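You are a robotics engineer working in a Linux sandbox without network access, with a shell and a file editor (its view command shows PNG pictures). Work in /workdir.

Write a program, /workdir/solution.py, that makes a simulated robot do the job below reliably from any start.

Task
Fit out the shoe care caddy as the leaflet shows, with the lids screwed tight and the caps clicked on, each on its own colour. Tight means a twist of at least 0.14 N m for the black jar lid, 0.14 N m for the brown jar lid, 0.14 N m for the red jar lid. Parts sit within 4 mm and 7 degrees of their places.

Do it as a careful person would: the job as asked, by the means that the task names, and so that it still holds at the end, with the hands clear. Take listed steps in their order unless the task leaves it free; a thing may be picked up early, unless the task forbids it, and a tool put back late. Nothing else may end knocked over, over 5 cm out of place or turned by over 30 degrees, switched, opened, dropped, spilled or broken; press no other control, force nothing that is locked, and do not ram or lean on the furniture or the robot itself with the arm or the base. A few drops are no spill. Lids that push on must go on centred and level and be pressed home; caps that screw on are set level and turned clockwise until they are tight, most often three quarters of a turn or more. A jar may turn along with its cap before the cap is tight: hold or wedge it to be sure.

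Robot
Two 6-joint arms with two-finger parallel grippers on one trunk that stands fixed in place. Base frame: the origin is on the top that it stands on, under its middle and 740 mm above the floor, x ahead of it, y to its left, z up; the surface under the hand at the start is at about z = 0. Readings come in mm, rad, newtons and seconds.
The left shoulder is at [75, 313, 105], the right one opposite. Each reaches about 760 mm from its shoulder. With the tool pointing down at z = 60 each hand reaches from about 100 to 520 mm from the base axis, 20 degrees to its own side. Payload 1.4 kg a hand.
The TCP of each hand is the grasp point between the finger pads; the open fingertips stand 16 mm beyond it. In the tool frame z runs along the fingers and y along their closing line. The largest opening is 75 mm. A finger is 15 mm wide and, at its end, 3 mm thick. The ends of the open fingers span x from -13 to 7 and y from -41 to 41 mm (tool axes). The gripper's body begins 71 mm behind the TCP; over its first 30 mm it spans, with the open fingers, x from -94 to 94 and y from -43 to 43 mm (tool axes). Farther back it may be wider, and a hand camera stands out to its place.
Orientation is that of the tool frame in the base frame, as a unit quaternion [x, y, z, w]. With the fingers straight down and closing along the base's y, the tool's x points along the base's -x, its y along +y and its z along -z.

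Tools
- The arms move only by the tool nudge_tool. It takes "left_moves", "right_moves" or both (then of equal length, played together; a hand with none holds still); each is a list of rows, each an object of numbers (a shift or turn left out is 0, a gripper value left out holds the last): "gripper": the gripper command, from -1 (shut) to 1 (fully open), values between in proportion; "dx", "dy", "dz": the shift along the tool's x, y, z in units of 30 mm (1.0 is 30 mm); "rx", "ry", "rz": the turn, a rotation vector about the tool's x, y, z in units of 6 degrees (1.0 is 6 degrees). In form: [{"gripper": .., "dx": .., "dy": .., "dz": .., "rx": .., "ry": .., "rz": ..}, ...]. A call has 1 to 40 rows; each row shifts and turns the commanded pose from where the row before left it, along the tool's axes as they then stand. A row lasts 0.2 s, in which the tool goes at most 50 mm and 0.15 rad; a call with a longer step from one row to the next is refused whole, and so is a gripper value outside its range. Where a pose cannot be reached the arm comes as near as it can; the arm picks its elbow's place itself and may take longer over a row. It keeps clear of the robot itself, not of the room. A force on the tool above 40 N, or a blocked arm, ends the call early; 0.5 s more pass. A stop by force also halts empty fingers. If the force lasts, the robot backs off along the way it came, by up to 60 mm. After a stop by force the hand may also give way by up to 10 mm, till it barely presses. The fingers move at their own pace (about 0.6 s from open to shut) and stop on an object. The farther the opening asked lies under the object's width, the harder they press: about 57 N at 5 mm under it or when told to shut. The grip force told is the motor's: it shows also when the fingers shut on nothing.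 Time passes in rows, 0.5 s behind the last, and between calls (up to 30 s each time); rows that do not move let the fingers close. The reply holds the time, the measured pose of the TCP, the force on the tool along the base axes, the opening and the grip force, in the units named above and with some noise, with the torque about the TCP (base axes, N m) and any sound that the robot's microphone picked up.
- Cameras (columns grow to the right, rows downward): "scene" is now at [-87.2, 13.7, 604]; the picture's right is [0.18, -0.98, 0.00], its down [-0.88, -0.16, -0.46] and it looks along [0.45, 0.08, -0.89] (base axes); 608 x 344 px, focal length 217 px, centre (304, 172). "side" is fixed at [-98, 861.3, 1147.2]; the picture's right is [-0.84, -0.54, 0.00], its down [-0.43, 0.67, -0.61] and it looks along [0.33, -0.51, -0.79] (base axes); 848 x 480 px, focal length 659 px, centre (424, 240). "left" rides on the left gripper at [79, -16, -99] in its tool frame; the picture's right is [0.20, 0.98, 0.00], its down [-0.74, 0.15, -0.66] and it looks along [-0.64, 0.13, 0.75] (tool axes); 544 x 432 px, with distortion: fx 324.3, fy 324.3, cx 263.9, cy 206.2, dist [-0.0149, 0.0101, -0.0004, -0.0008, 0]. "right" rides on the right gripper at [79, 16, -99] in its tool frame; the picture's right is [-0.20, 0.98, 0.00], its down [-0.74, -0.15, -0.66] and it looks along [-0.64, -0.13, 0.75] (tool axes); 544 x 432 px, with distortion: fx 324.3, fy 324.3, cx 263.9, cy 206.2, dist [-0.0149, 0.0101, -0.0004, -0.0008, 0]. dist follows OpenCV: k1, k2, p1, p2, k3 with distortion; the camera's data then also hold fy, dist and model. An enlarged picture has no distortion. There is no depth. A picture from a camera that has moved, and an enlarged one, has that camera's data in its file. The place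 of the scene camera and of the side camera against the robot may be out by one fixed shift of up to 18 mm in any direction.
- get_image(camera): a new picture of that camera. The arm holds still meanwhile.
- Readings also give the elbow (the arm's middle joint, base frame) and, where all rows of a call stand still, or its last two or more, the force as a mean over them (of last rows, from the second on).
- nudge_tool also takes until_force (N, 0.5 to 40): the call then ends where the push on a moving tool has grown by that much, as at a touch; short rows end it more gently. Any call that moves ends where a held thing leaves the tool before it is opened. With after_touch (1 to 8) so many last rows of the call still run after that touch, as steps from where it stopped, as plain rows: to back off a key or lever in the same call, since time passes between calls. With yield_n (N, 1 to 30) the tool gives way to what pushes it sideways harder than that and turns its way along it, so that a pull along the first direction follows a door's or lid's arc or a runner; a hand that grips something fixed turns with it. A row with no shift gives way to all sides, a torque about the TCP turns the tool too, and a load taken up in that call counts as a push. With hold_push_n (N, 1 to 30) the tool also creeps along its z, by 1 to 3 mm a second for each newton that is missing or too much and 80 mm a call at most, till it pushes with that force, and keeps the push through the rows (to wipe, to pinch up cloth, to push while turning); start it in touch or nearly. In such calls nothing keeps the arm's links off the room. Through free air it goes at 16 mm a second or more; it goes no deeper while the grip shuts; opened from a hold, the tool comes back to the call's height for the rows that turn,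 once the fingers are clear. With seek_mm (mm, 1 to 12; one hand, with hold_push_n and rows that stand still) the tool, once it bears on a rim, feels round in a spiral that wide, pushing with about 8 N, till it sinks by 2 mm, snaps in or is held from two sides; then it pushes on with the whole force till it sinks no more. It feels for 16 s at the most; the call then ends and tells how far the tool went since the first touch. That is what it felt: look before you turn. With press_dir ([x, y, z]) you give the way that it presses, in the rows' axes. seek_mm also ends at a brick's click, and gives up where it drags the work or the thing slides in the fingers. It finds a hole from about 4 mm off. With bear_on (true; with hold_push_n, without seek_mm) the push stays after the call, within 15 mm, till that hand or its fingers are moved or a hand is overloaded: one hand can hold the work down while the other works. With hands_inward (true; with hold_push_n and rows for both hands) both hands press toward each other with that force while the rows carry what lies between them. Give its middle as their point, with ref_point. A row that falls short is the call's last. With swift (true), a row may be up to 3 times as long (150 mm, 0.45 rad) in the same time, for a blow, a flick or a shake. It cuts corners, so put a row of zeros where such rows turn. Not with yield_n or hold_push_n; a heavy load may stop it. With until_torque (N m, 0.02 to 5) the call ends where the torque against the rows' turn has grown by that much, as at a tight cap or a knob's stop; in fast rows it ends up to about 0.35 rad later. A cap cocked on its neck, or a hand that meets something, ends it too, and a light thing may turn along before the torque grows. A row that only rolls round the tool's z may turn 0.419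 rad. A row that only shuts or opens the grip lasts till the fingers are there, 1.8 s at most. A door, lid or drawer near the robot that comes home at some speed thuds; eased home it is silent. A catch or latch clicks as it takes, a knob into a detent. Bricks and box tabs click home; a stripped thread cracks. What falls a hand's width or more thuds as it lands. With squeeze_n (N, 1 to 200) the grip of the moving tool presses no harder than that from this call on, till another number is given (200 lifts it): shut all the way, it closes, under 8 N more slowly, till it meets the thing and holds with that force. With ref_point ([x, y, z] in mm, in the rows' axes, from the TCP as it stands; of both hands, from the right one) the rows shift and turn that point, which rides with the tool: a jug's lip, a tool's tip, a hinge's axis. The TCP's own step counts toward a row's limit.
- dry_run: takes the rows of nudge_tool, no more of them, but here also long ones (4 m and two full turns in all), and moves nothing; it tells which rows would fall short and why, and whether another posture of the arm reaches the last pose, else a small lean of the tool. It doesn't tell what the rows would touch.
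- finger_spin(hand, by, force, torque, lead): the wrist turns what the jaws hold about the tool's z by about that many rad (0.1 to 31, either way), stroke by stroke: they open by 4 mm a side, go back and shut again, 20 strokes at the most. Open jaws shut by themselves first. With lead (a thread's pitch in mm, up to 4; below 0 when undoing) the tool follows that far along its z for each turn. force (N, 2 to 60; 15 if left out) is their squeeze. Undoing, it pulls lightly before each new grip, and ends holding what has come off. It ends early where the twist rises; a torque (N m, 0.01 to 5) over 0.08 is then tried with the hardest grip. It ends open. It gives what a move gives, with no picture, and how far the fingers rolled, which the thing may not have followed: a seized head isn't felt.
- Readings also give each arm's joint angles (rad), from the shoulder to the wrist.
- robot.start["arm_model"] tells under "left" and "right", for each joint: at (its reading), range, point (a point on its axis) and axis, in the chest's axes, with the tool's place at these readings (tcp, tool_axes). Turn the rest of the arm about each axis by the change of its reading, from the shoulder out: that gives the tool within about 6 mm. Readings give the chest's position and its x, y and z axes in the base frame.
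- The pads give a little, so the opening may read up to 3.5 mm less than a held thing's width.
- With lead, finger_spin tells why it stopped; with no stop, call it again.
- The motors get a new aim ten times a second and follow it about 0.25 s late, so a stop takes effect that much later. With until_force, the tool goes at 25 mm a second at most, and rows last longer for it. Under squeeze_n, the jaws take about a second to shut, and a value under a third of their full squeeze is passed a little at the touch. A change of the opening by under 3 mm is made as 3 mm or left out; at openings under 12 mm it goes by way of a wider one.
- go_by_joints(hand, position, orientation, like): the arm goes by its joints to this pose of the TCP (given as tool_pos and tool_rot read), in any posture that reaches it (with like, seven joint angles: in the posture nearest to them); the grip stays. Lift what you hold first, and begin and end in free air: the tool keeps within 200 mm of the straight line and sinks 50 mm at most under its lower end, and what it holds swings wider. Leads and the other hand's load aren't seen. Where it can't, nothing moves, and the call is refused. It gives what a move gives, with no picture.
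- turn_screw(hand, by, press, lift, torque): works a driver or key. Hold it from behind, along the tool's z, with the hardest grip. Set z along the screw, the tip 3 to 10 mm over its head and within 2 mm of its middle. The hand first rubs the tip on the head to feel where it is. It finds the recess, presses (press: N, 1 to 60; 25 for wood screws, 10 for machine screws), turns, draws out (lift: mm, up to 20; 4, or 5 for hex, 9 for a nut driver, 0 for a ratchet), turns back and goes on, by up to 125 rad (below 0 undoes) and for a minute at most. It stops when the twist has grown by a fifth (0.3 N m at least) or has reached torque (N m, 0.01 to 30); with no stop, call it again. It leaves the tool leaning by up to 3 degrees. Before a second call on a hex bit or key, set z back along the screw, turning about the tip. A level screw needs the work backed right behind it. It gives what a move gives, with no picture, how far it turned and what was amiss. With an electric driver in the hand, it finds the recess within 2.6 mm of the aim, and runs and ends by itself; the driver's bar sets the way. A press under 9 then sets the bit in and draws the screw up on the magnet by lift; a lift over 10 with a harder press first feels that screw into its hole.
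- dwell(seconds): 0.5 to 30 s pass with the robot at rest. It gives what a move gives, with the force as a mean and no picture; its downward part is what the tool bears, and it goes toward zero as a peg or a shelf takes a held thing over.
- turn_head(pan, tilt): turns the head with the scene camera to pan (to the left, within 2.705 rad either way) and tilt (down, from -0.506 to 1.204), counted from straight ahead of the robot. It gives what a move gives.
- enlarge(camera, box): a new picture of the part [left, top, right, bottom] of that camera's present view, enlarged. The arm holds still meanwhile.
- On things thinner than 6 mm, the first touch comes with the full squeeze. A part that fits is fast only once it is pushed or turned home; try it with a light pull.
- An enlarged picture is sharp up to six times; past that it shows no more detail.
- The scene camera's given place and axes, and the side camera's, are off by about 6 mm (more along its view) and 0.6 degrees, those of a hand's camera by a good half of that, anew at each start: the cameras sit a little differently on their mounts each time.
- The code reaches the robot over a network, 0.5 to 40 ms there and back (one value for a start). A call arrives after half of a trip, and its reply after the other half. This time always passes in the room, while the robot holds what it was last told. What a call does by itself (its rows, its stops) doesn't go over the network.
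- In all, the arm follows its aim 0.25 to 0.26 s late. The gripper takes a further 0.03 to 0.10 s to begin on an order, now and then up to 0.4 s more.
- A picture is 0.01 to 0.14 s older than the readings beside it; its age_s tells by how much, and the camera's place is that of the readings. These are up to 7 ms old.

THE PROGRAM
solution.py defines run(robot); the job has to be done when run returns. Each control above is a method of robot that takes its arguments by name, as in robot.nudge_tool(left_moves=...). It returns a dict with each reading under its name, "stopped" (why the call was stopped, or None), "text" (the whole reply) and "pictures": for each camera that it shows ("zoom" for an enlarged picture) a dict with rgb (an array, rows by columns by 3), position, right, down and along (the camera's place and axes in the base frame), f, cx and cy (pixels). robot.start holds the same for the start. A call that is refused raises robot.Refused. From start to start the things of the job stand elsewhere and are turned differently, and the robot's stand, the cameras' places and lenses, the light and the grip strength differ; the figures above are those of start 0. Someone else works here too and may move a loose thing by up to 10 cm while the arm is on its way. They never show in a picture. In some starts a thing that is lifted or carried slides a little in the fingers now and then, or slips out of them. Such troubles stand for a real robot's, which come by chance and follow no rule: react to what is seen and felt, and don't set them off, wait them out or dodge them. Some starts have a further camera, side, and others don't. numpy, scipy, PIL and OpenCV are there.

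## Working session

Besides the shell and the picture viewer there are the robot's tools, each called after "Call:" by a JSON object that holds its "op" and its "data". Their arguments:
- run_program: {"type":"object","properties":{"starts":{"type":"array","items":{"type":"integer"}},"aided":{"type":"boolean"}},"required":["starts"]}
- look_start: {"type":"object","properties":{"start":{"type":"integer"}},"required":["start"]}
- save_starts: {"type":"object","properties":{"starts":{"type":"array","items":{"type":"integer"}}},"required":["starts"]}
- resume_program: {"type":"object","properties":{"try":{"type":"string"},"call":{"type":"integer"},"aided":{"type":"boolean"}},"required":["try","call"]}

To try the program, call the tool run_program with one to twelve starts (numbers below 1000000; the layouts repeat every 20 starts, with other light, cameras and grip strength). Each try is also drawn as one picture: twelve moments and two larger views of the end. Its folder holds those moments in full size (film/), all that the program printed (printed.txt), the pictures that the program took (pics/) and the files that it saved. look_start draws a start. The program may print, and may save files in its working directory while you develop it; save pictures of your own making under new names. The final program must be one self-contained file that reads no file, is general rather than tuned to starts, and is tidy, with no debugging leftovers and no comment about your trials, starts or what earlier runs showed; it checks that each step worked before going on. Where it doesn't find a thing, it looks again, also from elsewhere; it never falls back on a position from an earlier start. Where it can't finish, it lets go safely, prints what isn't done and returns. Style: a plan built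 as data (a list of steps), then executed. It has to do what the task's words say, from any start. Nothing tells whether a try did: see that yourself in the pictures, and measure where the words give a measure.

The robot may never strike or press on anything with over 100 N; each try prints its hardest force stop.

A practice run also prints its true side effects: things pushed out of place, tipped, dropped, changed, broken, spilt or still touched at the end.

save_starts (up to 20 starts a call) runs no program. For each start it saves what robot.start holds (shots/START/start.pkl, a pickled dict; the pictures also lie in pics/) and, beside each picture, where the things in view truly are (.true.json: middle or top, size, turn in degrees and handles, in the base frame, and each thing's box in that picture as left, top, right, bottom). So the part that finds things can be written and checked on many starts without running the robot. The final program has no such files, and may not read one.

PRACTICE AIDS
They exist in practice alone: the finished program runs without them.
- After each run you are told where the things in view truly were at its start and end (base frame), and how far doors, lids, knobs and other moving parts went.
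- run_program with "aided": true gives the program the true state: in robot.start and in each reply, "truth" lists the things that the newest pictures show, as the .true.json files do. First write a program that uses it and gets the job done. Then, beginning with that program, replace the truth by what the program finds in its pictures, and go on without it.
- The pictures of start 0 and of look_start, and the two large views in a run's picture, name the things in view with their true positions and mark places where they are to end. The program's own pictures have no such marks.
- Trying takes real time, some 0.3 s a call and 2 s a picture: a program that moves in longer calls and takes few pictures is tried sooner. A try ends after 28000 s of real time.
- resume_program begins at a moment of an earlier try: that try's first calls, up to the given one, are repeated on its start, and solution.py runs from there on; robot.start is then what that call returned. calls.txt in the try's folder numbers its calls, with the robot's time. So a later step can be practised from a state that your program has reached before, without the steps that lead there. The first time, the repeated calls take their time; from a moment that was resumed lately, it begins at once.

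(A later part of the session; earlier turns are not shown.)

View /workdir/pics/m.png

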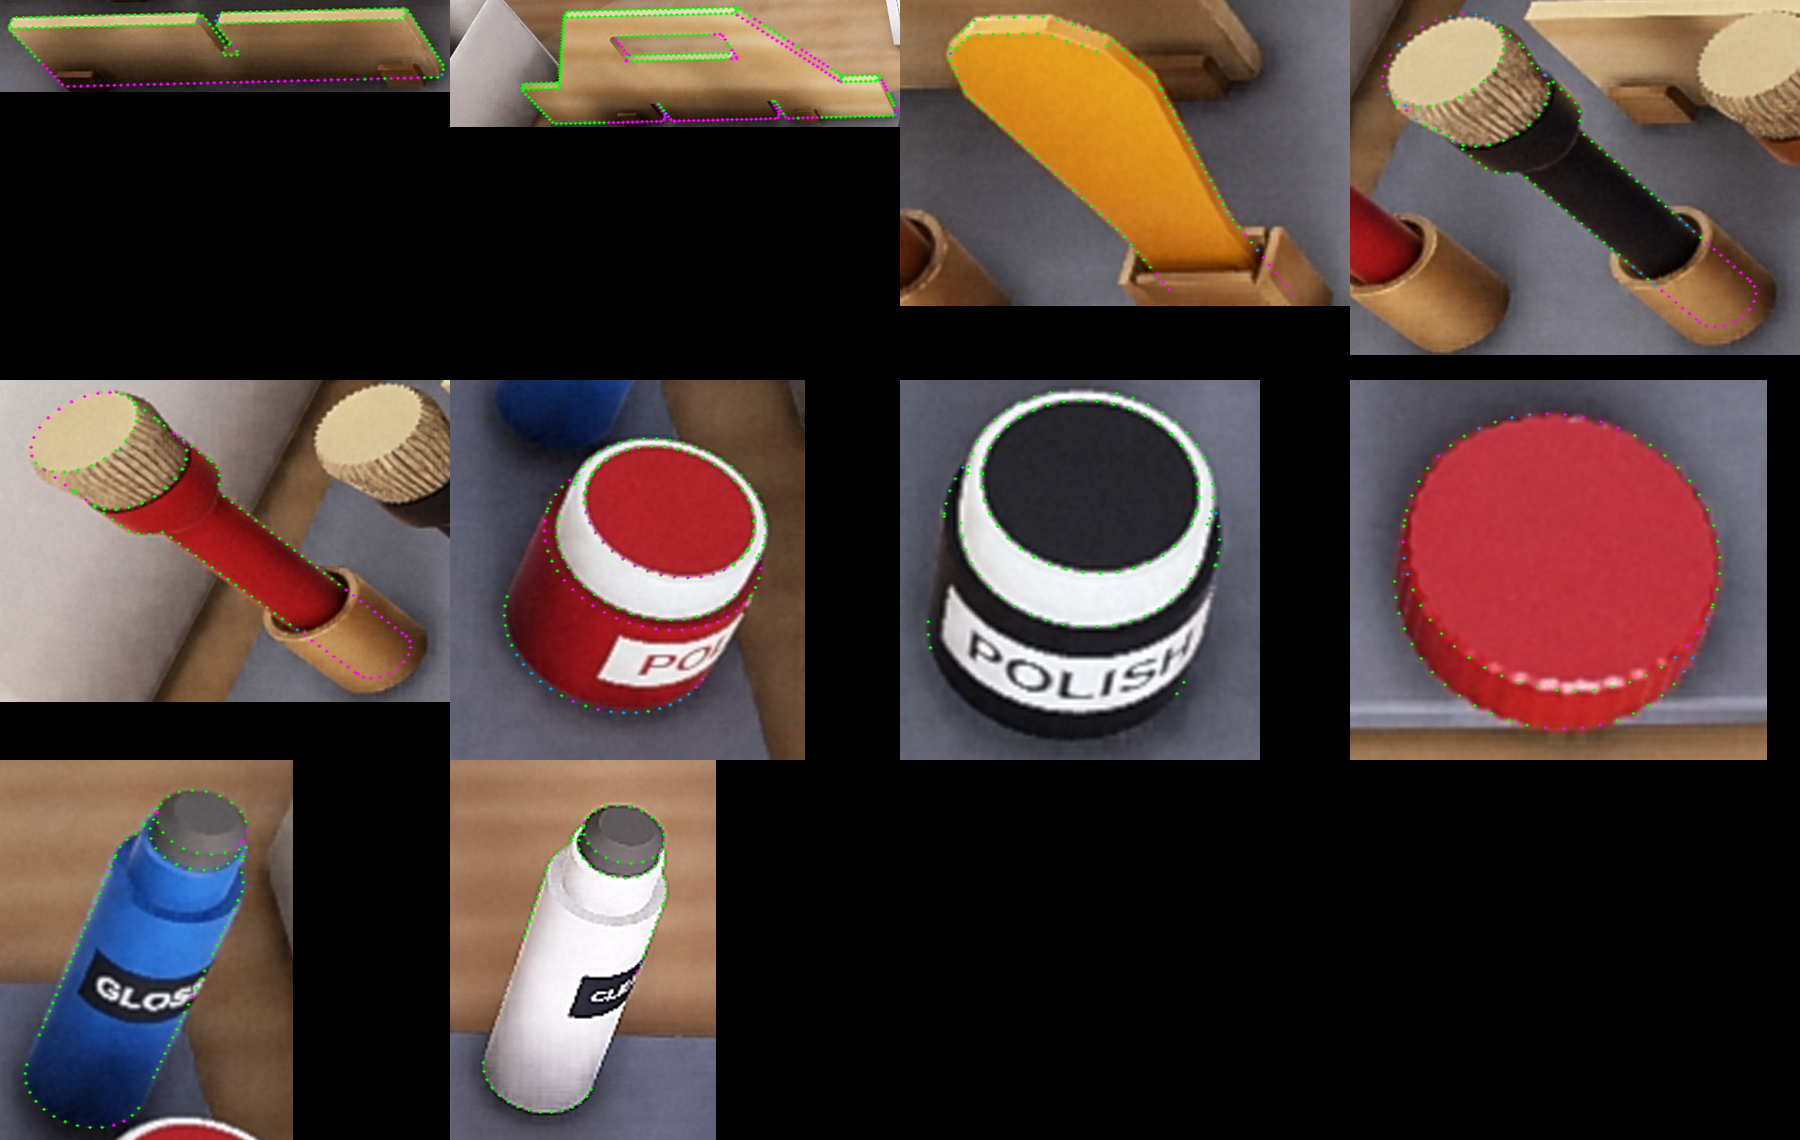

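```bash
cd /workdir; ls; ls dev runs; wc -l dev/*.py; cat dev/kin.py
```

```text
dev
pics
runs
shots
solution.py
start0
tab.py
tab.txt
dev:
__pycache__
basic.py
bundle.py
dbg.py
g0.py
g1.pkl
g1.py
g2.py
g3.pkl
g3.py
g4.py
g5.py
g6.py
g7.py
k0.py
k1.py
kin.py
mont.py
solid.py
vision.py

runs:
002_start1
003_start1
004_start0
004_start1
004_start2
004_start4
005_start0
005_start1
005_start10
005_start2
005_start3
005_start4
005_start5
005_start7
005_start8
005_start9
006_start8
   69 dev/basic.py
   30 dev/bundle.py
   30 dev/dbg.py
   14 dev/g0.py
   40 dev/g1.py
   12 dev/g2.py
   19 dev/g3.py
   34 dev/g4.py
   39 dev/g5.py
   30 dev/g6.py
   61 dev/g7.py
   27 dev/k0.py
   18 dev/k1.py
  129 dev/kin.py
   18 dev/mont.py
  146 dev/solid.py
  219 dev/vision.py
  935 total
import numpy as np
from scipy.spatial.transform import Rotation

# ---------------------------------------------------------------- geometry

def rot(axis, angle):
    c, s = np.cos(angle), np.sin(angle)
    if axis == "x":
        return np.array([[1, 0, 0], [0, c, -s], [0, s, c]])
    if axis == "y":
        return np.array([[c, 0, s], [0, 1, 0], [-s, 0, c]])
    return np.array([[c, -s, 0], [s, c, 0], [0, 0, 1]])


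def expm(vector):
    return Rotation.from_rotvec(vector).as_matrix()


def logm(matrix):
    return Rotation.from_matrix(matrix[:3, :3]).as_rotvec()


def pose(position=(0, 0, 0), rotation=None):
    out = np.eye(4)
    out[:3, 3] = position
    if rotation is not None:
        out[:3, :3] = rotation
    return out


def inv(frame):
    return pose(-frame[:3, :3].T @ frame[:3, 3], frame[:3, :3].T)


def apply(frame, points):
    return np.asarray(points, float) @ frame[:3, :3].T + frame[:3, 3]


def shifted(frame, shift):
    return pose(frame[:3, 3] + shift, frame[:3, :3])


def unit(vector):
    vector = np.asarray(vector, float)
    return vector / (np.linalg.norm(vector, axis=-1, keepdims=True) + 1e-12)


def wrap(angle):
    return (angle + np.pi) % (2 * np.pi) - np.pi


def blend(a, b, share):
    return pose(a[:3, 3] + share * (b[:3, 3] - a[:3, 3]),
                a[:3, :3] @ expm(share * logm(a[:3, :3].T @ b[:3, :3])))


def gap(a, b):
    """Distance (mm) and angle (rad) between two poses."""
    return np.linalg.norm(a[:3, 3] - b[:3, 3]), np.linalg.norm(logm(a[:3, :3].T @ b[:3, :3]))


DOWN = np.diag([-1.0, 1.0, -1.0])
UP = np.array([0.0, 0.0, 1.0])
deg = np.radians


def tool_axes(heading, tilt=0.0, lean=0.0):
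    """Fingers down; the camera looks toward heading and the fingers tilt that way."""
    return rot("z", heading) @ rot("x", lean) @ rot("y", -tilt) @ DOWN


# -------------------------------------------------------------- kinematics
# Joints: swing, shoulder, elbow, wrist pitch, wrist lean, roll, all with the
# same sense on both arms.

SIDE = {"left": 1.0, "right": -1.0}
UPPER, FORE, FORE_BEND, WRIST = 264.0, np.hypot(245.0, 60.0), np.arctan2(60.0, 245.0), 74.0
TOOL = np.array([44.0, 0.0, 166.3])
LOW = np.array([-2.4, -1.5, 0.33, -1.5, -1.45, -2.03])
HIGH = np.array([2.4, 2.0, 3.0, 1.52, 1.45, 2.03])


def joints_of(hand, reading):
    q, s = reading, SIDE[hand]
    return np.array([-s * q[0], q[1], q[3], q[4], s * (q[5] - np.pi / 2), s * q[6]])


def chain(hand, q):
    """Tool pose, with a point on each joint's axis and those axes."""
    base = np.array([60.0, 300.0 * SIDE[hand], 105.0])
    swing = rot("z", q[0])
    shoulder = base + 20.0 * swing[:, 0]
    elbow = shoulder + UPPER * swing @ rot("y", q[1])[:, 2]
    knuckle = elbow + FORE * swing @ rot("y", q[1] + q[2] - FORE_BEND)[:, 2]
    pitched = swing @ rot("y", q[1] + q[2] + q[3] - np.pi)
    wrist = knuckle - WRIST * pitched[:, 2]
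    leaned = pitched @ rot("x", q[4])
    axes = leaned @ rot("z", q[5]) @ DOWN
    points = np.array([base, shoulder, elbow, knuckle, wrist, wrist])
    spins = np.array([UP, swing[:, 1], swing[:, 1], swing[:, 1], pitched[:, 0], leaned[:, 2]])
    return pose(wrist + axes @ TOOL, axes), points, spins


def forward(hand, q):
    return chain(hand, q)[0]


def inverse(hand, tool):
    """Joint angles for a tool pose, or None when it is too far away."""
    wrist = tool[:3, 3] - tool[:3, :3] @ TOOL - [60.0, 300.0 * SIDE[hand], 105.0]
    swing = np.arctan2(wrist[1], wrist[0])
    m = rot("z", -swing) @ tool[:3, :3] @ DOWN
    pitch = np.arctan2(m[0, 2], m[2, 2])
    lean = -np.arcsin(np.clip(m[1, 2], -1, 1))
    roll = np.arctan2(m[1, 0], m[1, 1])
    r = np.hypot(wrist[0], wrist[1]) - 20.0 + WRIST * np.sin(pitch)
    z = wrist[2] + WRIST * np.cos(pitch)
    cosine = (r * r + z * z - UPPER ** 2 - FORE ** 2) / (2 * UPPER * FORE)
    if abs(cosine) > 1:
        return None
    bend = np.arccos(cosine)
    shoulder = np.arctan2(r, z) - np.arctan2(FORE * np.sin(bend), UPPER + FORE * cosine)
    elbow = bend + FORE_BEND
    return np.array([swing, shoulder, elbow, pitch + np.pi - shoulder - elbow, lean, roll])


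def slack(q):
    """How far the joints are from their limits (below 0: out of reach)."""
    return -1.0 if q is None else float(min((q - LOW).min(), (HIGH - q).min()))
```

```bash
cd /workdir; cat dev/solid.py dev/vision.py
```

```text
from kin import *
import cv2
from scipy.spatial import ConvexHull

# ------------------------------------------------------------------ solids

FAR = 1e6


class Shape:
    """A rigid shape made of convex blocks and of tubes along its z axis.

    A block is (corners, colour); a tube is (x, y, inner radius, outer radius,
    z0, z1, colour).  A colour is RGB, or a pair of them for tops and sides.
    """

    def __init__(self, blocks=(), tubes=(), step=4.0):
        self.tubes = np.array([t[:6] for t in tubes], float).reshape(-1, 6)
        self.colours = np.array([self._pair(p[-1]) for p in [*blocks, *tubes]])
        faces, points, tangents, self.corners = [], [], [], []
        for corners, _ in blocks:
            corners = np.array(corners, float)
            hull = ConvexHull(corners)
            faces.append(np.unique(hull.equations.round(4) + 0.0, axis=0))
            self.corners.append(corners)
            on = np.abs(corners @ faces[-1][:, :3].T + faces[-1][:, 3]) < 0.05
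            for i, j in zip(*np.nonzero(np.triu(on.astype(int) @ on.T >= 2, 1))):
                count = int(np.linalg.norm(corners[j] - corners[i]) / step + 0.6)
                share = (np.arange(count)[:, None] + 0.5) / max(count, 1)
                points.append(corners[i] + share * (corners[j] - corners[i]))
                tangents.append(np.tile(unit(corners[j] - corners[i]), (count, 1)))
        self.planes = np.tile([0, 0, 1.0, -FAR], (len(faces), max(map(len, faces), default=0), 1))
        for k, face in enumerate(faces):
            self.planes[k, :len(face)] = face
        for x, y, inner, outer, z0, z1 in self.tubes:
            self.corners.append(box(x - outer, x + outer, y - outer, y + outer, z0, z1))
            for radius in {inner, outer} - {0.0}:
                a = np.linspace(0, 2 * np.pi, max(20, int(2 * np.pi * radius / step)), endpoint=False)
                for z in (z0, z1):
                    points.append(np.c_[x + radius * np.cos(a), y + radius * np.sin(a), z + 0 * a])
                    tangents.append(np.c_[-np.sin(a), np.cos(a), 0 * a])
        self.points, self.tangents, self.step = np.vstack(points), np.vstack(tangents), step
        every = np.vstack(self.corners)
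        self.low, self.high = every.min(0), every.max(0)
        self.middle = (self.low + self.high) / 2
        self.radius = np.linalg.norm(self.high - self.low) / 2

    @staticmethod
    def _pair(colour):
        colour = np.array(colour, float)
        return colour if colour.ndim == 2 else np.array([colour, 0.8 * colour])

    def edges(self, eye):
        """Points and tangents of the creases, and of the outline seen from eye."""
        points, tangents = [self.points], [self.tangents]
        for x, y, _, outer, z0, z1 in self.tubes:
            away = np.hypot(eye[0] - x, eye[1] - y)
            count = int((z1 - z0) / self.step + 0.5)
            if away > outer and count:
                z = z0 + (np.arange(count) + 0.5) / count * (z1 - z0)
                for sign in (-1, 1):
                    a = np.arctan2(eye[1] - y, eye[0] - x) + sign * np.arccos(outer / away)
                    points.append(np.c_[x + outer * np.cos(a) + 0 * z, y + outer * np.sin(a) + 0 * z, z])
                    tangents.append(np.tile(UP, (count, 1)))
        return np.vstack(points), np.vstack(tangents)

    def cast(self, eye, rays):
        """For each ray: the distance to the first hit, the normal there and the piece hit."""
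        depths, normals = [], []
        with np.errstate(divide="ignore", invalid="ignore"):
            if len(self.planes):
                rate = np.einsum("ki,mpi->kmp", rays, self.planes[..., :3])
                t = -(self.planes[..., :3] @ eye + self.planes[..., 3]) / (rate + 1e-12)
                entries = np.where(rate < -1e-12, t, -FAR)
                first = entries.max(2)
                hit = (first < np.where(rate >= -1e-12, t, FAR).min(2)) & (first > 0)
                depths.append(np.where(hit, first, FAR))
                normals.append(self.planes[np.arange(len(self.planes)), entries.argmax(2), :3])
            if len(self.tubes):
                x, y, inner, outer, z0, z1 = self.tubes.T
                ox, oy = eye[0] - x, eye[1] - y
                dx, dy, dz = rays.T[:, :, None]
                a, b = dx * dx + dy * dy, dx * ox + dy * oy
                best = np.full(b.shape, FAR)
                normal = np.zeros(b.shape + (3,))
                for radius, sign in ((outer, -1), (inner, 1)):
                    t = (-b + sign * np.sqrt(b * b - a * (ox * ox + oy * oy - radius ** 2))) / a
                    z = eye[2] + t * dz
                    hit = (t > 0) & (t < best) & (z >= z0) & (z <= z1) & (radius > 0)
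                    best[hit] = t[hit]
                    normal[hit] = -sign * unit(np.stack([ox + t * dx, oy + t * dy, 0 * t], -1)[hit])
                t = (np.where(dz < 0, z1, z0) - eye[2]) / dz
                off = np.hypot(ox + t * dx, oy + t * dy)
                hit = (t > 0) & (t < best) & (off >= inner) & (off <= outer)
                best[hit] = t[hit]
                normal[hit] = (-np.sign(dz) + 0 * t)[hit][:, None] * UP
                depths.append(best)
                normals.append(normal)
        depths, normals = np.hstack(depths), np.hstack(normals)
        piece, row = depths.argmin(1), np.arange(len(rays))
        return depths[row, piece], normals[row, piece], piece

    def distance(self, points):
        """A lower bound of the distance from each point to the shape (below 0: inside)."""
        best = np.full(len(points), FAR)
        if len(self.planes):
            out = np.einsum("ki,mpi->kmp", points, self.planes[..., :3]) + self.planes[..., 3]
            best = out.max(2).min(1)
        if len(self.tubes):
            x, y, inner, outer, z0, z1 = self.tubes.T
            off = np.hypot(points[:, :1] - x, points[:, 1:2] - y)
            across = np.maximum(off - outer, np.where(inner > 0, inner - off, -FAR))
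            along = np.maximum(z0 - points[:, 2:], points[:, 2:] - z1)
            out = np.where((across > 0) & (along > 0), np.hypot(across, along), np.maximum(across, along))
            best = np.minimum(best, out.min(1))
        return best


def box(x0, x1, y0, y1, z0, z1):
    return np.array([(x, y, z) for x in (x0, x1) for y in (y0, y1) for z in (z0, z1)], float)


def plate(outline, thickness):
    """Corners of an upright plate with this convex outline in x and z."""
    return [(x, y, z) for x, z in outline for y in (-thickness / 2, thickness / 2)]


TABLE_COLOUR = np.array([180.0, 138.0, 90.0])


def trace(bodies, eye, rays):
    """Distance, expected colour and body number (-1: the table) along each ray."""
    depth = np.where(rays[:, 2] < -0.02, eye[2] / np.maximum(-rays[:, 2], 0.02), FAR / 2)
    colour = np.tile(TABLE_COLOUR, (len(rays), 1))
    owner = np.full(len(rays), -1)
    for number, (shape, frame) in enumerate(bodies):
        to = apply(frame, shape.middle) - eye
        near = np.nonzero(to @ to - np.maximum(rays @ to, 0) ** 2 < shape.radius ** 2)[0]
        if not len(near):
            continue
        t, normal, piece = shape.cast(apply(inv(frame), eye), rays[near] @ frame[:3, :3])
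        first = t < depth[near]
        rows, lit = near[first], np.clip(normal[first] @ frame[2, :3], 0, 1)[:, None]
        depth[rows], owner[rows] = t[first], number
        colour[rows] = lit * shape.colours[piece[first], 0] + (1 - lit) * shape.colours[piece[first], 1]
    return depth, colour, owner
from solid import *

# ------------------------------------------------------------------ vision


class View:
    """A picture without distortion, with the pose of its camera."""

    def __init__(self, picture, frame=None):
        rgb = np.ascontiguousarray(picture["rgb"])
        self.f, self.centre = picture["f"], np.array([picture["cx"], picture["cy"]]) - 0.5
        if picture.get("dist") is not None:
            lens = np.array([[self.f, 0, self.centre[0]], [0, self.f, self.centre[1]], [0, 0, 1]])
            maps = cv2.initUndistortRectifyMap(lens, np.array(picture["dist"], float), None, lens,
                                               rgb.shape[1::-1], cv2.CV_32FC1)
            rgb = cv2.remap(rgb, *maps, cv2.INTER_CUBIC, borderMode=cv2.BORDER_REPLICATE)
        self.rgb, self.size = rgb, np.array(rgb.shape[1::-1])
        self.soft = cv2.GaussianBlur(rgb.astype(np.float32), (0, 0), 0.7)
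        self.told = pose(picture["position"], Rotation.from_matrix(
            np.array([picture["right"], picture["down"], picture["along"]]).T).as_matrix())
        self.frame = self.told if frame is None else frame

    def project(self, points):
        local = apply(inv(self.frame), points)
        return self.centre + self.f * local[..., :2] / np.maximum(local[..., 2:], 1.0)

    def rays(self, pixels):
        flat = (np.asarray(pixels, float) - self.centre) / self.f
        return unit(np.concatenate([flat, np.ones_like(flat[..., :1])], -1)) @ self.frame[:3, :3].T

    def on_level(self, pixels, z):
        rays = self.rays(pixels)
        return self.frame[:3, 3] + rays * (z - self.frame[2, 3]) / rays[..., 2:]

    def inside(self, pixels, margin=3):
        return ((pixels >= margin) & (pixels <= self.size - 1 - margin)).all(-1)

    def sample(self, pixels, image=None):
        flat = np.asarray(pixels, np.float32).reshape(-1, 2)
        padded = np.zeros((-(-len(flat) // 1024) * 1024, 2), np.float32)
        padded[:len(flat)] = flat
        out = cv2.remap(self.soft if image is None else image, padded.reshape(-1, 1024, 2), None,
                        cv2.INTER_LINEAR, borderMode=cv2.BORDER_REPLICATE)
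        return out.reshape(len(padded), -1)[:len(flat)].reshape(np.shape(pixels)[:-1] + (-1,))


def expected_edges(view, shape, frame, others):
    """The edges of a body that the view should show: points and tangents in the
    body's frame, and the colours to their left and right."""
    eye = view.frame[:3, 3]
    points, tangents = shape.edges(apply(inv(frame), eye))
    world = apply(frame, points)
    pixels = view.project(world)
    along = view.project(world + tangents @ frame[:3, :3].T) - pixels
    reach = np.linalg.norm(world - eye, axis=1)
    keep = view.inside(pixels) & (np.linalg.norm(along, axis=1) * reach > 0.2 * view.f)
    points, tangents, pixels, reach = points[keep], tangents[keep], pixels[keep], reach[keep]
    normal = unit(along[keep]) @ [[0, 1], [-1, 0]]
    count = len(points)
    depth, colour, owner = trace([(shape, frame), *others], eye,
                                 view.rays(np.vstack([pixels - 0.3 * normal, pixels + 0.3 * normal])))
    depth, colour, owner = depth.reshape(2, count), colour.reshape(2, count, 3), owner.reshape(2, count)
    slop = 2.0 + 0.06 * np.sqrt(reach * 15 / view.f * 50)
    keep = ((owner == 0) & (np.abs(depth - reach) < slop + 3)).any(0) & (depth > reach - slop).all(0)
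    keep &= np.linalg.norm(colour[1] - colour[0], axis=1) > 22
    return points[keep], tangents[keep], colour[0, keep], colour[1, keep]


def edge_strength(view, pixels, normal, contrast, reach):
    """How much each edge looks as expected at offsets from -reach to reach across it."""
    offsets = np.arange(-reach - 1, reach + 1.01, 0.5)
    line = pixels[:, None] + offsets[:, None] * normal[:, None]
    side = normal[:, None] @ [[0, 1.2], [-1.2, 0]]
    profile = (view.sample(line) + view.sample(line + side) + view.sample(line - side)) / 3
    change = profile[:, 4:] - profile[:, :-4]
    match = np.maximum((change * unit(contrast)[:, None]).sum(-1), 0)
    match *= (match / (np.linalg.norm(change, axis=-1) + 1e-3)) ** 2
    return offsets[2:-2], match * view.inside(line[:, 2:-2], 1)


def nudged(frame, twist):
    """The frame shifted and turned by a twist given in its own axes."""
    return frame @ pose(twist[:3], expm(twist[3:]))


def twist_of(frame, other):
    step = inv(frame) @ other
    return np.r_[step[:3, 3], logm(step)]


def adjoint(frame):
    """Turns a twist in a frame's own axes into the same motion in its parent's axes."""
    out = np.kron(np.eye(2), frame[:3, :3])
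    out[:3, 3:] = np.cross(frame[:3, 3], frame[:3, :3].T).T
    return out


def edge_geometry(view, frame, points, tangents):
    """Pixels and normals of edge points, and how they move with the body's twist."""
    relative = inv(view.frame) @ frame
    local = apply(relative, points)
    depth = np.maximum(local[:, 2:], 1.0)
    pixels = view.centre + view.f * local[:, :2] / depth
    ahead = tangents @ relative[:3, :3].T
    normal = unit(ahead[:, :2] - local[:, :2] / depth * ahead[:, 2:]) @ [[0, 1], [-1, 0]]
    push = view.f / depth * np.c_[normal, -(normal * local[:, :2] / depth).sum(1)] @ relative[:3, :3]
    return pixels, normal, np.c_[push, np.cross(points, push)]


def find_edges(view, frame, edges, reach):
    """Offset (px) from each expected edge to the best match near it, with its quality."""
    points, tangents, left, right = edges
    pixels, normal, jacobian = edge_geometry(view, frame, points, tangents)
    offsets, match = edge_strength(view, pixels, normal, right - left, reach)
    size = np.linalg.norm(right - left, axis=1)[:, None]
    peak = np.zeros(match.shape, bool)
    peak[:, 1:-1] = (match[:, 1:-1] >= match[:, :-2]) & (match[:, 1:-1] > match[:, 2:])
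    quality = np.tanh(match / (4 + 0.25 * size)) * peak
    best = np.clip((quality * np.exp(-0.7 * (offsets / reach) ** 2)).argmax(1), 1, len(offsets) - 2)
    row = np.arange(len(points))
    a, b, c = match[row, best - 1], match[row, best], match[row, best + 1]
    found = offsets[best] + 0.25 * np.clip((a - c) / np.minimum(a - 2 * b + c, -1e-6), -1, 1)
    return found, np.where(quality[row, best] > 0.25, quality[row, best], 0.0), jacobian


def align(view, shape, frame, others, spread, reaches=(6, 4, 3, 2, 2), prior=None):
    """Fit a body's pose to its edges.  spread is the covariance of the prior twist.
    Gives the pose, the information that the picture holds on it, the share of
    the expected edges that were found and their number."""
    prior = frame if prior is None else prior
    stiffness = np.linalg.inv(spread)
    information, share, edges, moved = np.zeros((6, 6)), 0.0, None, FAR
    for reach in reaches:
        if moved > 1.5:
            edges, moved = expected_edges(view, shape, frame, others), 0.0
        if len(edges[0]) < 8:
            return frame, np.zeros((6, 6)), 0.0, 0
        found, quality, jacobian = find_edges(view, frame, edges, reach)
        offset, step = twist_of(frame, prior), np.zeros(6)
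        for scale in (0.6 * reach, 0.4 * reach, 0.25 * reach, 0.25 * reach):
            weight = quality / (1 + ((found - jacobian @ step) / scale) ** 2) ** 2
            weight /= (0.4 + 0.15 * reach) ** 2
            information = jacobian.T @ (weight[:, None] * jacobian)
            step = np.linalg.solve(information + stiffness, jacobian.T @ (weight * found) + stiffness @ offset)
        frame = nudged(frame, step)
        moved += np.abs(jacobian @ step).mean()
        share = float(np.mean((quality > 0) & (np.abs(found - jacobian @ step) < 1.2)))
    return frame, information, share, len(edges[0])


def slide(view, frame, edges, spread, count):
    """The best few poses from a coarse scan that shifts and bends the body's image."""
    points, tangents, left, right = (e[::max(1, len(edges[0]) // 200)] for e in edges)
    pixels = view.project(apply(frame, points))
    flow = np.stack([view.project(apply(nudged(frame, 1e-3 * e), points)) - pixels for e in np.eye(6)], -1) * 1e3
    motion = flow.mean(0)
    cover = motion @ spread @ motion.T + np.eye(2)
    gain = spread @ motion.T @ np.linalg.inv(cover)
    root = np.linalg.cholesky(spread - gain @ motion @ spread + 1e-12 * np.eye(6))
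    _, sizes, ways = np.linalg.svd((flow - motion).reshape(-1, 6) @ root / np.sqrt(len(points)), full_matrices=False)
    turns = min(3, int(sizes[0] / 2.5))
    radius = min(3.0 * np.sqrt(np.linalg.eigvalsh(cover)[-1]), 100.0)
    pitch = max(1.5, radius / 18)
    line = np.arange(-int(radius / pitch) - 1, int(radius / pitch) + 2) * pitch
    shifts = np.stack(np.meshgrid(line, line), -1)
    cost = 0.004 * np.einsum("abi,ij,abj->ab", shifts, np.linalg.inv(cover), shifts)
    image = cv2.GaussianBlur(view.soft, (0, 0), 0.45 * pitch)
    contrast = (right - left).astype(np.float32)
    size = np.linalg.norm(contrast, axis=1)
    found = []
    for sigmas in np.linspace(-2.2, 2.2, 2 * turns + 1) * (turns > 0):
        bent = nudged(frame, sigmas * root @ ways[0])
        pixels, normal, _ = edge_geometry(view, bent, points, tangents)
        spots = (pixels + shifts[:, :, None]).astype(np.float32)
        half = (0.8 * pitch * normal).astype(np.float32)
        change = view.sample(spots + half, image) - view.sample(spots - half, image)
        match = np.maximum(np.einsum("abki,ki->abk", change, contrast / size[:, None]), 0)
        match *= match * match / (np.einsum("abki,abki->abk", change, change) + 1e-3)
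        score = np.tanh(match / (4 + 0.25 * size)).mean(-1) - cost - 0.004 * sigmas ** 2
        found += [(score[a, b], bent, shifts[a, b])
                  for a, b in np.argwhere(score >= cv2.dilate(score, np.ones((3, 3))))]
    found.sort(key=lambda entry: -entry[0])
    return [nudged(bent, gain @ shift) for _, bent, shift in found[:count]]


def shake(view, frame, edges, spread, reach):
    """The pose nearby that puts most expected edges on real ones, by random search."""
    points, tangents, left, right = (e[::max(1, len(edges[0]) // 400)] for e in edges)
    pixels, normal, jacobian = edge_geometry(view, frame, points, tangents)
    offsets, match = edge_strength(view, pixels, normal, right - left, reach)
    match = np.tanh(match / (4 + 0.25 * np.linalg.norm(right - left, axis=1)[:, None])).astype(np.float32)
    stiffness = np.linalg.inv(spread)
    cover = np.linalg.inv(stiffness + jacobian.T @ jacobian / len(points) / (0.25 * reach) ** 2)
    mean, random = np.zeros(6), np.random.default_rng(0)
    for blur in (3.0, 2.5, 2.0, 1.5, 1.0, 1.0):
        table = np.pad(cv2.GaussianBlur(match, (15, 1), blur), ((0, 0), (1, 1)))
        twists = mean + random.standard_normal((400, 6)) @ np.linalg.cholesky(cover).T
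        column = np.clip(np.rint((twists @ jacobian.T - offsets[0]) * 2) + 1, 0, len(offsets) + 1)
        score = table[np.arange(len(points)), column.astype(int)].mean(1)
        score -= 0.002 * np.einsum("ki,ij,kj->k", twists, stiffness, twists)
        best = twists[np.argsort(-score)[:30]]
        mean, cover = best.mean(0), 0.75 * np.cov(best.T) + 0.2 * cover
    return nudged(frame, mean)


def search(view, shape, frame, others, spread, tries=3):
    """Like align, for a body that may be far from where it is expected."""
    edges = expected_edges(view, shape, frame, others)
    best = frame, np.zeros((6, 6)), 0.0, 0
    if len(edges[0]) < 8:
        return best
    for start in slide(view, frame, edges, spread, tries):
        start = shake(view, start, edges, spread, 12)
        result = align(view, shape, start, others, spread, (5, 4, 3, 2, 2), frame)
        if result[2] > best[2]:
            best = result
        if best[2] > 0.8:
            break
    return best
```

```bash
cd /workdir; cat dev/basic.py dev/mont.py dev/dbg.py dev/g7.py; cat solution.py
```

```text
import sys, pickle, time, cv2
sys.path.insert(0,'/workdir/dev')
from kin import *
np.set_printoptions(precision=2,suppress=True,linewidth=170)
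class Bot:
    def __init__(s, robot):
        s.robot=robot; s.r=robot.start; s.cmd={h:s.tool(h) for h in SIDE}; s.log=[]
    def q(s,h): 
        q=inverse(h,s.tool(h))
        return joints_of(h,s.r[h+'_joint angles'])
    def tool(s,h): return pose(s.r[h+'_tool_pos'],Rotation.from_quat(s.r[h+'_tool_rot']).as_matrix())
    def rows(s,start,path,mm=40,rad=0.13):
        out=[];cur=start
        for T in path:
            d,a=gap(cur,T); n=max(1,int(np.ceil(max(d/mm,a/rad))))
            prev=cur
            for k in range(1,n+1):
                nxt=blend(cur,T,k/n); D=inv(prev)@nxt; v=np.degrees(logm(D))/6; t=D[:3,3]/30
                out.append(dict(dx=float(t[0]),dy=float(t[1]),dz=float(t[2]),rx=float(v[0]),ry=float(v[1]),rz=float(v[2])));prev=nxt
            cur=T
        return out
    def go(s,paths,grip=None,mm=40,rad=0.13,**kw):
        rows={h:s.rows(s.cmd[h],p,mm,rad) for h,p in paths.items()}
        n=max(len(r) for r in rows.values())
        for h,r in rows.items():
            r+= [dict() for _ in range(n-len(r))]
            if grip is not None: r[0]['gripper']=grip
        for k in range(0,n,40):
            s.r=s.robot.nudge_tool(**{h+'_moves':r[k:k+40] for h,r in rows.items()},**kw)
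        for h,p in paths.items():
            s.cmd[h]=p[-1]
            if s.r['stopped'] or 'out of reach' in s.r['text']:
                print('STOP',s.r['stopped'],[l for l in s.r['text'].split('\n') if 'reach' in l]); s.cmd[h]=s.tool(h)
        return s.r
    def jpath(s,h,q1,q0=None):
        if q0 is None:
            q0=inverse(h,s.cmd[h])
        n=1
        while True:
            P=[forward(h,q0+(q1-q0)*k/n) for k in range(n+1)]
            if all(gap(a,b)[0]<40 and gap(a,b)[1]<0.13 for a,b in zip(P,P[1:])): return P[1:]
            n+=1
    def snap(s,cam,box=None,tag=''):
        r=s.robot.get_image(camera=cam) if box is None else s.robot.enlarge(camera=cam,box=box)
        p=dict(r['pictures'][cam if box is None else 'zoom'])
        p['png']=cv2.imencode('.png',p.pop('rgb'))[1]
        p.update(cam=cam,tag=tag,box=box,read={k:v for k,v in s.r.items() if k not in('pictures','text','arm_model','truth')},cmd=dict(s.cmd),truth=r.get('truth'))
        s.log.append(p); return p
    def dump(s): pickle.dump(s.log,open('log.pkl','wb'))
    def show(s,tag,h):
        r=s.r; print(tag,r['clock'],np.array(r[h+'_tool_pos']),'err',s.tool(h)[:3,3]-s.cmd[h][:3,3],'F',np.array(r[h+'_force']),'M',np.array(r[h+'_moment']),r[h+'_grip_width'],r[h+'_finger_force'],r['stopped'])
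def box(p,pt,zoom,W=608,H=344):
    d=np.array(pt)-p['position']; z=d@p['along']; u=p['cx']+p['f']*(d@p['right'])/z; v=p['cy']+p['f']*(d@p['down'])/z
    w=W/2*p['f']/zoom;hh=H/2*p['f']/zoom
    u=np.clip(u,w,W-w);v=np.clip(v,hh,H-hh)
    return [float(u-w),float(v-hh),float(u+w),float(v+hh)]
def hi(h,az,r=300,z=240,t=25):
    return inverse(h,pose([60+r*np.cos(az),300*SIDE[h]+r*np.sin(az),z],tool_axes(az,deg(t))))
def things(r):
    t=r['truth']; t=t['things'] if isinstance(t,dict) else t
    out={}
    for x in t: out[x['name']+('2' if x['name'] in out else '')]=x
    return out
def park(b):
    P={}
    for h in SIDE:
        q0=inverse(h,b.cmd[h]); q1=hi(h,q0[0]); q2=hi(h,SIDE[h]*deg(95),r=400,z=230,t=25)
        P[h]=b.jpath(h,q1)+b.jpath(h,q2,q1)
    b.go(P)
import sys,pickle,cv2,numpy as np
def load(d):
    L=pickle.load(open(f'/workdir/runs/{d}/log.pkl','rb'))
    for p in L: p['rgb']=cv2.imdecode(p['png'],1)
    return L
def montage(ims,cols,path='/workdir/pics/m.png',scale=1.0,labels=None,rgb=True):
    ims=[cv2.resize(i,None,fx=scale,fy=scale,interpolation=cv2.INTER_AREA if scale<1 else cv2.INTER_CUBIC) for i in ims]
    H=max(i.shape[0] for i in ims);W=max(i.shape[1] for i in ims)
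    rows=(len(ims)+cols-1)//cols
    out=np.zeros((rows*H,cols*W,3),np.uint8)
    for k,i in enumerate(ims):
        i=np.ascontiguousarray(i[:,:,::-1] if rgb else i)
        if labels is not None: cv2.putText(i,str(labels[k]),(4,18),0,0.55,(0,255,0),2)
        out[k//cols*H:k//cols*H+i.shape[0],k%cols*W:k%cols*W+i.shape[1]]=i
    cv2.imwrite(path,out)
if __name__=='__main__':
    L=load(sys.argv[1]); idx=eval(sys.argv[2])
    montage([L[i]['rgb'] for i in idx],int(sys.argv[3]),scale=float(sys.argv[4]) if len(sys.argv)>4 else 1,labels=[f"{i} {L[i]['tag']}" for i in idx])
import sys; sys.path.insert(0,'/workdir/dev')
from mont import *
from vision import *
np.set_printoptions(precision=2,suppress=True,linewidth=170)
def overlay(view,bodies,draw=None,scale=2,reach=2,crop=None):
    im=cv2.resize(view.rgb,None,fx=scale,fy=scale,interpolation=cv2.INTER_CUBIC)
    for k,(s,f) in enumerate(bodies):
        if draw is not None and k not in draw: continue
        e=expected_edges(view,s,f,bodies[:k]+bodies[k+1:])
        if len(e[0])==0: continue
        px=view.project(apply(f,e[0])); found,q,_=find_edges(view,f,e,reach)
        for p,ff,qq in zip(px,found,q):
            c=(0,255,0) if qq>0 and abs(ff)<1.2 else (0,160,255) if qq>0 else (255,0,255)
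            cv2.circle(im,tuple(np.round(((p+0.5)*scale-0.5)*16).astype(int)),16,c,-1,cv2.LINE_AA,4)
    if crop is not None: im=im[int(crop[1]*scale):int(crop[3]*scale),int(crop[0]*scale):int(crop[2]*scale)]
    return im
def render(view,bodies,k=2):
    u,v=np.meshgrid(np.arange(0,view.size[0],k),np.arange(0,view.size[1],k))
    r=view.rays(np.c_[u.ravel(),v.ravel()]); out=[]
    for i in range(0,len(r),8000): out.append(trace(bodies,view.frame[:3,3],r[i:i+8000])[1])
    return np.vstack(out).reshape(u.shape+(3,)).clip(0,255).astype(np.uint8)
def tthings(t):
    t=t['things'] if isinstance(t,dict) else t
    out={}
    for x in t: out[x['name']+('2' if x['name'] in out else '')]=x
    return out
def ortho(view,frame,z,x0,x1,y0,y1,res=4):
    X,Y=np.meshgrid(np.arange(x0,x1,1/res),np.arange(y1,y0,-1/res))
    P=apply(frame,np.c_[X.ravel(),Y.ravel(),np.full(X.size,z)])
    return view.sample(view.project(P),view.rgb.astype(np.float32)).reshape(X.shape+(3,)).astype(np.uint8)
from bundle import *
import g6
PALE=((245,222,170),(205,160,105))
def divider(g):
    n,d,L,H,t=g['n'],g['d'],g['L'],g['H'],g['t']
    return Shape([(box(-L,-n,-t,t,0,H),PALE),(box(n,L,-t,t,0,H),PALE),(box(-n,n,-t,t,0,d),PALE)],step=3)
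def panel(g):
    n,d,L,H,t,x,sh,top,hx,h0,h1,Z=[g[k] for k in 'n d L H t x sh top hx h0 h1 Z'.split()]
    at=lambda z: sh+(top-sh)*(z-H)/(Z-H)
    B=[box(-L,-x-n,-t,t,0,H),box(x+n,L,-t,t,0,H),box(n-x,x-n,-t,t,0,H),box(-x-n,n-x,-t,t,d,H),box(x-n,x+n,-t,t,d,H),
       plate([(-sh,H),(sh,H),(at(h0),h0),(-at(h0),h0)],2*t),plate([(-top,Z),(top,Z),(at(h1),h1),(-at(h1),h1)],2*t)]
    B+=[plate([(s*hx,h0),(s*hx,h1),(s*at(h1),h1),(s*at(h0),h0)],2*t) for s in (-1,1)]
    return Shape([(b,PALE) for b in B],step=4)
def horn(g):
    OR=((250,200,70),(240,155,25)); sym=lambda o:[(s*x,z) for x,z in o for s in(-1,1)]
    return Shape([(plate(sym([(g['x0'],0),(g['x1'],g['z1'])]),2*g['t']),OR),(plate(sym([(g['x1'],g['z1']),(g['x2'],g['z2']),(g['x3'],g['z3']),(g['x4'],g['Z'])]),2*g['t']),OR)],step=3)
COL=dict(red=(185,35,42),brown=(160,85,42),black=(38,36,42),white=(228,222,226),blue=(35,90,175))
def dauber(c):
    return lambda g: Shape(tubes=[(0,0,0,g['r0'],0,g['z1'],COL[c]),(0,0,0,g['r1'],g['z1'],g['z2'],COL[c]),(0,0,0,g['r2'],g['z2'],102,((238,210,160),(180,145,105))),(0,0,0,g['r3'],102,112,((238,210,160),(180,145,105)))],step=3)
def jar(c):
    return lambda g: Shape(tubes=[(0,0,0,g['r0'],0,g['z1'],COL[c]),(0,0,g['r2'],g['r1'],g['z1'],g['Z'],((240,232,230),(230,222,220))),(0,0,0,g['r2'],g['z1'],g['z2'],COL[c])],step=3)
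def lid(c):
    return lambda g: Shape(tubes=[(0,0,0,g['r0'],0,g['Z'],COL[c])],step=3)
def bottle(c):
    return lambda g: Shape(tubes=[(0,0,0,g['r0'],0,g['z1'],(COL[c],COL[c])),(0,0,0,g['r1'],g['z1'],g['z2'],(COL[c],COL[c])),(0,0,0,g['r2'],g['z2'],g['Z'],(100,95,95))],step=3)
MAT=Shape([(box(-2000,2000,-2000,2000,0,8),(120,118,130))],step=1000)
if __name__=='__main__':
  runs={}
  for st in [0,2,3,4,5,7,8,9]:
    L=load(f'005_start{st}'); runs[st]=(L,)+g6.headcal(L)
  def data(name,make,G):
    D=[];S=make(G)
    for st,(L,cam,T) in runs.items():
        t=T[name]
        if t['tilt']>1: continue
        F=pose(t['centre'][:2]+[8],rot('z',deg(t['yaw'])))
        for p in L[5:15]:
            v=View(p,cam)
            if not v.inside(v.project(apply(F,box(*np.c_[S.low,S.high].ravel()))),-10).all(): continue
            sp=np.diag([4,4,1.5,.005,.005,.01])**2
            F2,_,sh,n=search(v,S,F,[(MAT,np.eye(4))],sp)
            if sh>0.25: D.append([v,F2,[(MAT,np.eye(4))],sp,F])
            break
    return D
  ims=[]
  for name,make,G,fix in [('slotted divider',divider,dict(n=3.7,d=21,L=86,H=42,t=3),'L H'),
     ('handle panel',panel,dict(n=3.7,d=21,L=141,H=42,t=3,x=47.5,sh=112,top=62,hx=43,h0=70,h1=95,Z=116),'L Z'),
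     ('shoe horn',horn,dict(x0=11,x1=11.5,z1=40,x2=18,z2=88,x3=15,z3=104,x4=6,Z=112,t=2),'x0 Z'),
     ('black dauber',dauber('black'),dict(r0=7.7,z1=80,r1=12,z2=92,r2=12,r3=13.3),''),
     ('red dauber',dauber('red'),dict(r0=7.7,z1=80,r1=12,z2=92,r2=12,r3=13.3),''),
     ('red polish jar',jar('red'),dict(r0=25,z1=35,r1=22.5,r2=20,Z=46,z2=45.5),'Z'),
     ('black polish jar',jar('black'),dict(r0=25,z1=35,r1=22.5,r2=20,Z=46,z2=45.5),'Z'),
     ('red jar lid',lid('red'),dict(r0=26,Z=15),''),
     ('blue gloss bottle',bottle('blue'),dict(r0=15,z1=76,r1=11.5,z2=87,r2=9,Z=94),''),
     ('white cleaner bottle',bottle('white'),dict(r0=15,z1=76,r1=11.5,z2=87,r2=9,Z=94),'')]:
    D=data(name,make,G); print(name,len(D))
    if not D: continue
    G=bundle(make,G,[k for k in G if k not in fix.split()],D,verbose=False); S=make(G); v,F=D[-1][:2]
    px=v.project(apply(F,box(*np.c_[S.low,S.high].ravel()))); lo=np.maximum(px.min(0)-5,0);hi=px.max(0)+5
    ims.append(overlay(v,[(S,F),(MAT,np.eye(4))],draw=[0],scale=min(450/(hi-lo)[0],380/(hi-lo)[1]),crop=[*lo,*hi]))
  montage(ims,4)
import sys
sys.path.insert(0,'/workdir/dev')
from basic import *
def run(robot):
    b=Bot(robot)
    P={}
    for h in SIDE:
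        q0=inverse(h,b.cmd[h]); q1=hi(h,q0[0]); q2=hi(h,0,r=330,z=300,t=50)
        P[h]=b.jpath(h,q1)+b.jpath(h,q2,q1)
    b.go(P)
    for g in (1,0.4,-0.2,-0.84,-1):
        b.r=robot.nudge_tool(left_moves=[dict(gripper=g)],right_moves=[dict(gripper=g)])
        print(g,b.r['clock'],b.r['left_grip_width'],b.r['right_grip_width'],b.r['right_finger_force'])
        for h in SIDE: b.snap(h,tag=f'g{g}')
    b.r=robot.nudge_tool(left_moves=[dict(gripper=1)],right_moves=[dict(gripper=1)])
    b.snap('right',tag='full'); b.snap('right',[136,108,408,324],tag='zoom')
    b.r=robot.turn_head(pan=0.0,tilt=0.7)
    p=b.snap('scene',tag='wide')
    for roll in (0,-90,90):
        T=pose([270,-40,250],tool_axes(deg(50),deg(28))@rot('z',deg(roll)))
        q=inverse('right',T); print(q,slack(q))
        b.go({'right':b.jpath('right',q)})
        b.snap('scene',box(p,apply(T,[-10,0,-60]),560),tag='grip')
    b.dump()
```

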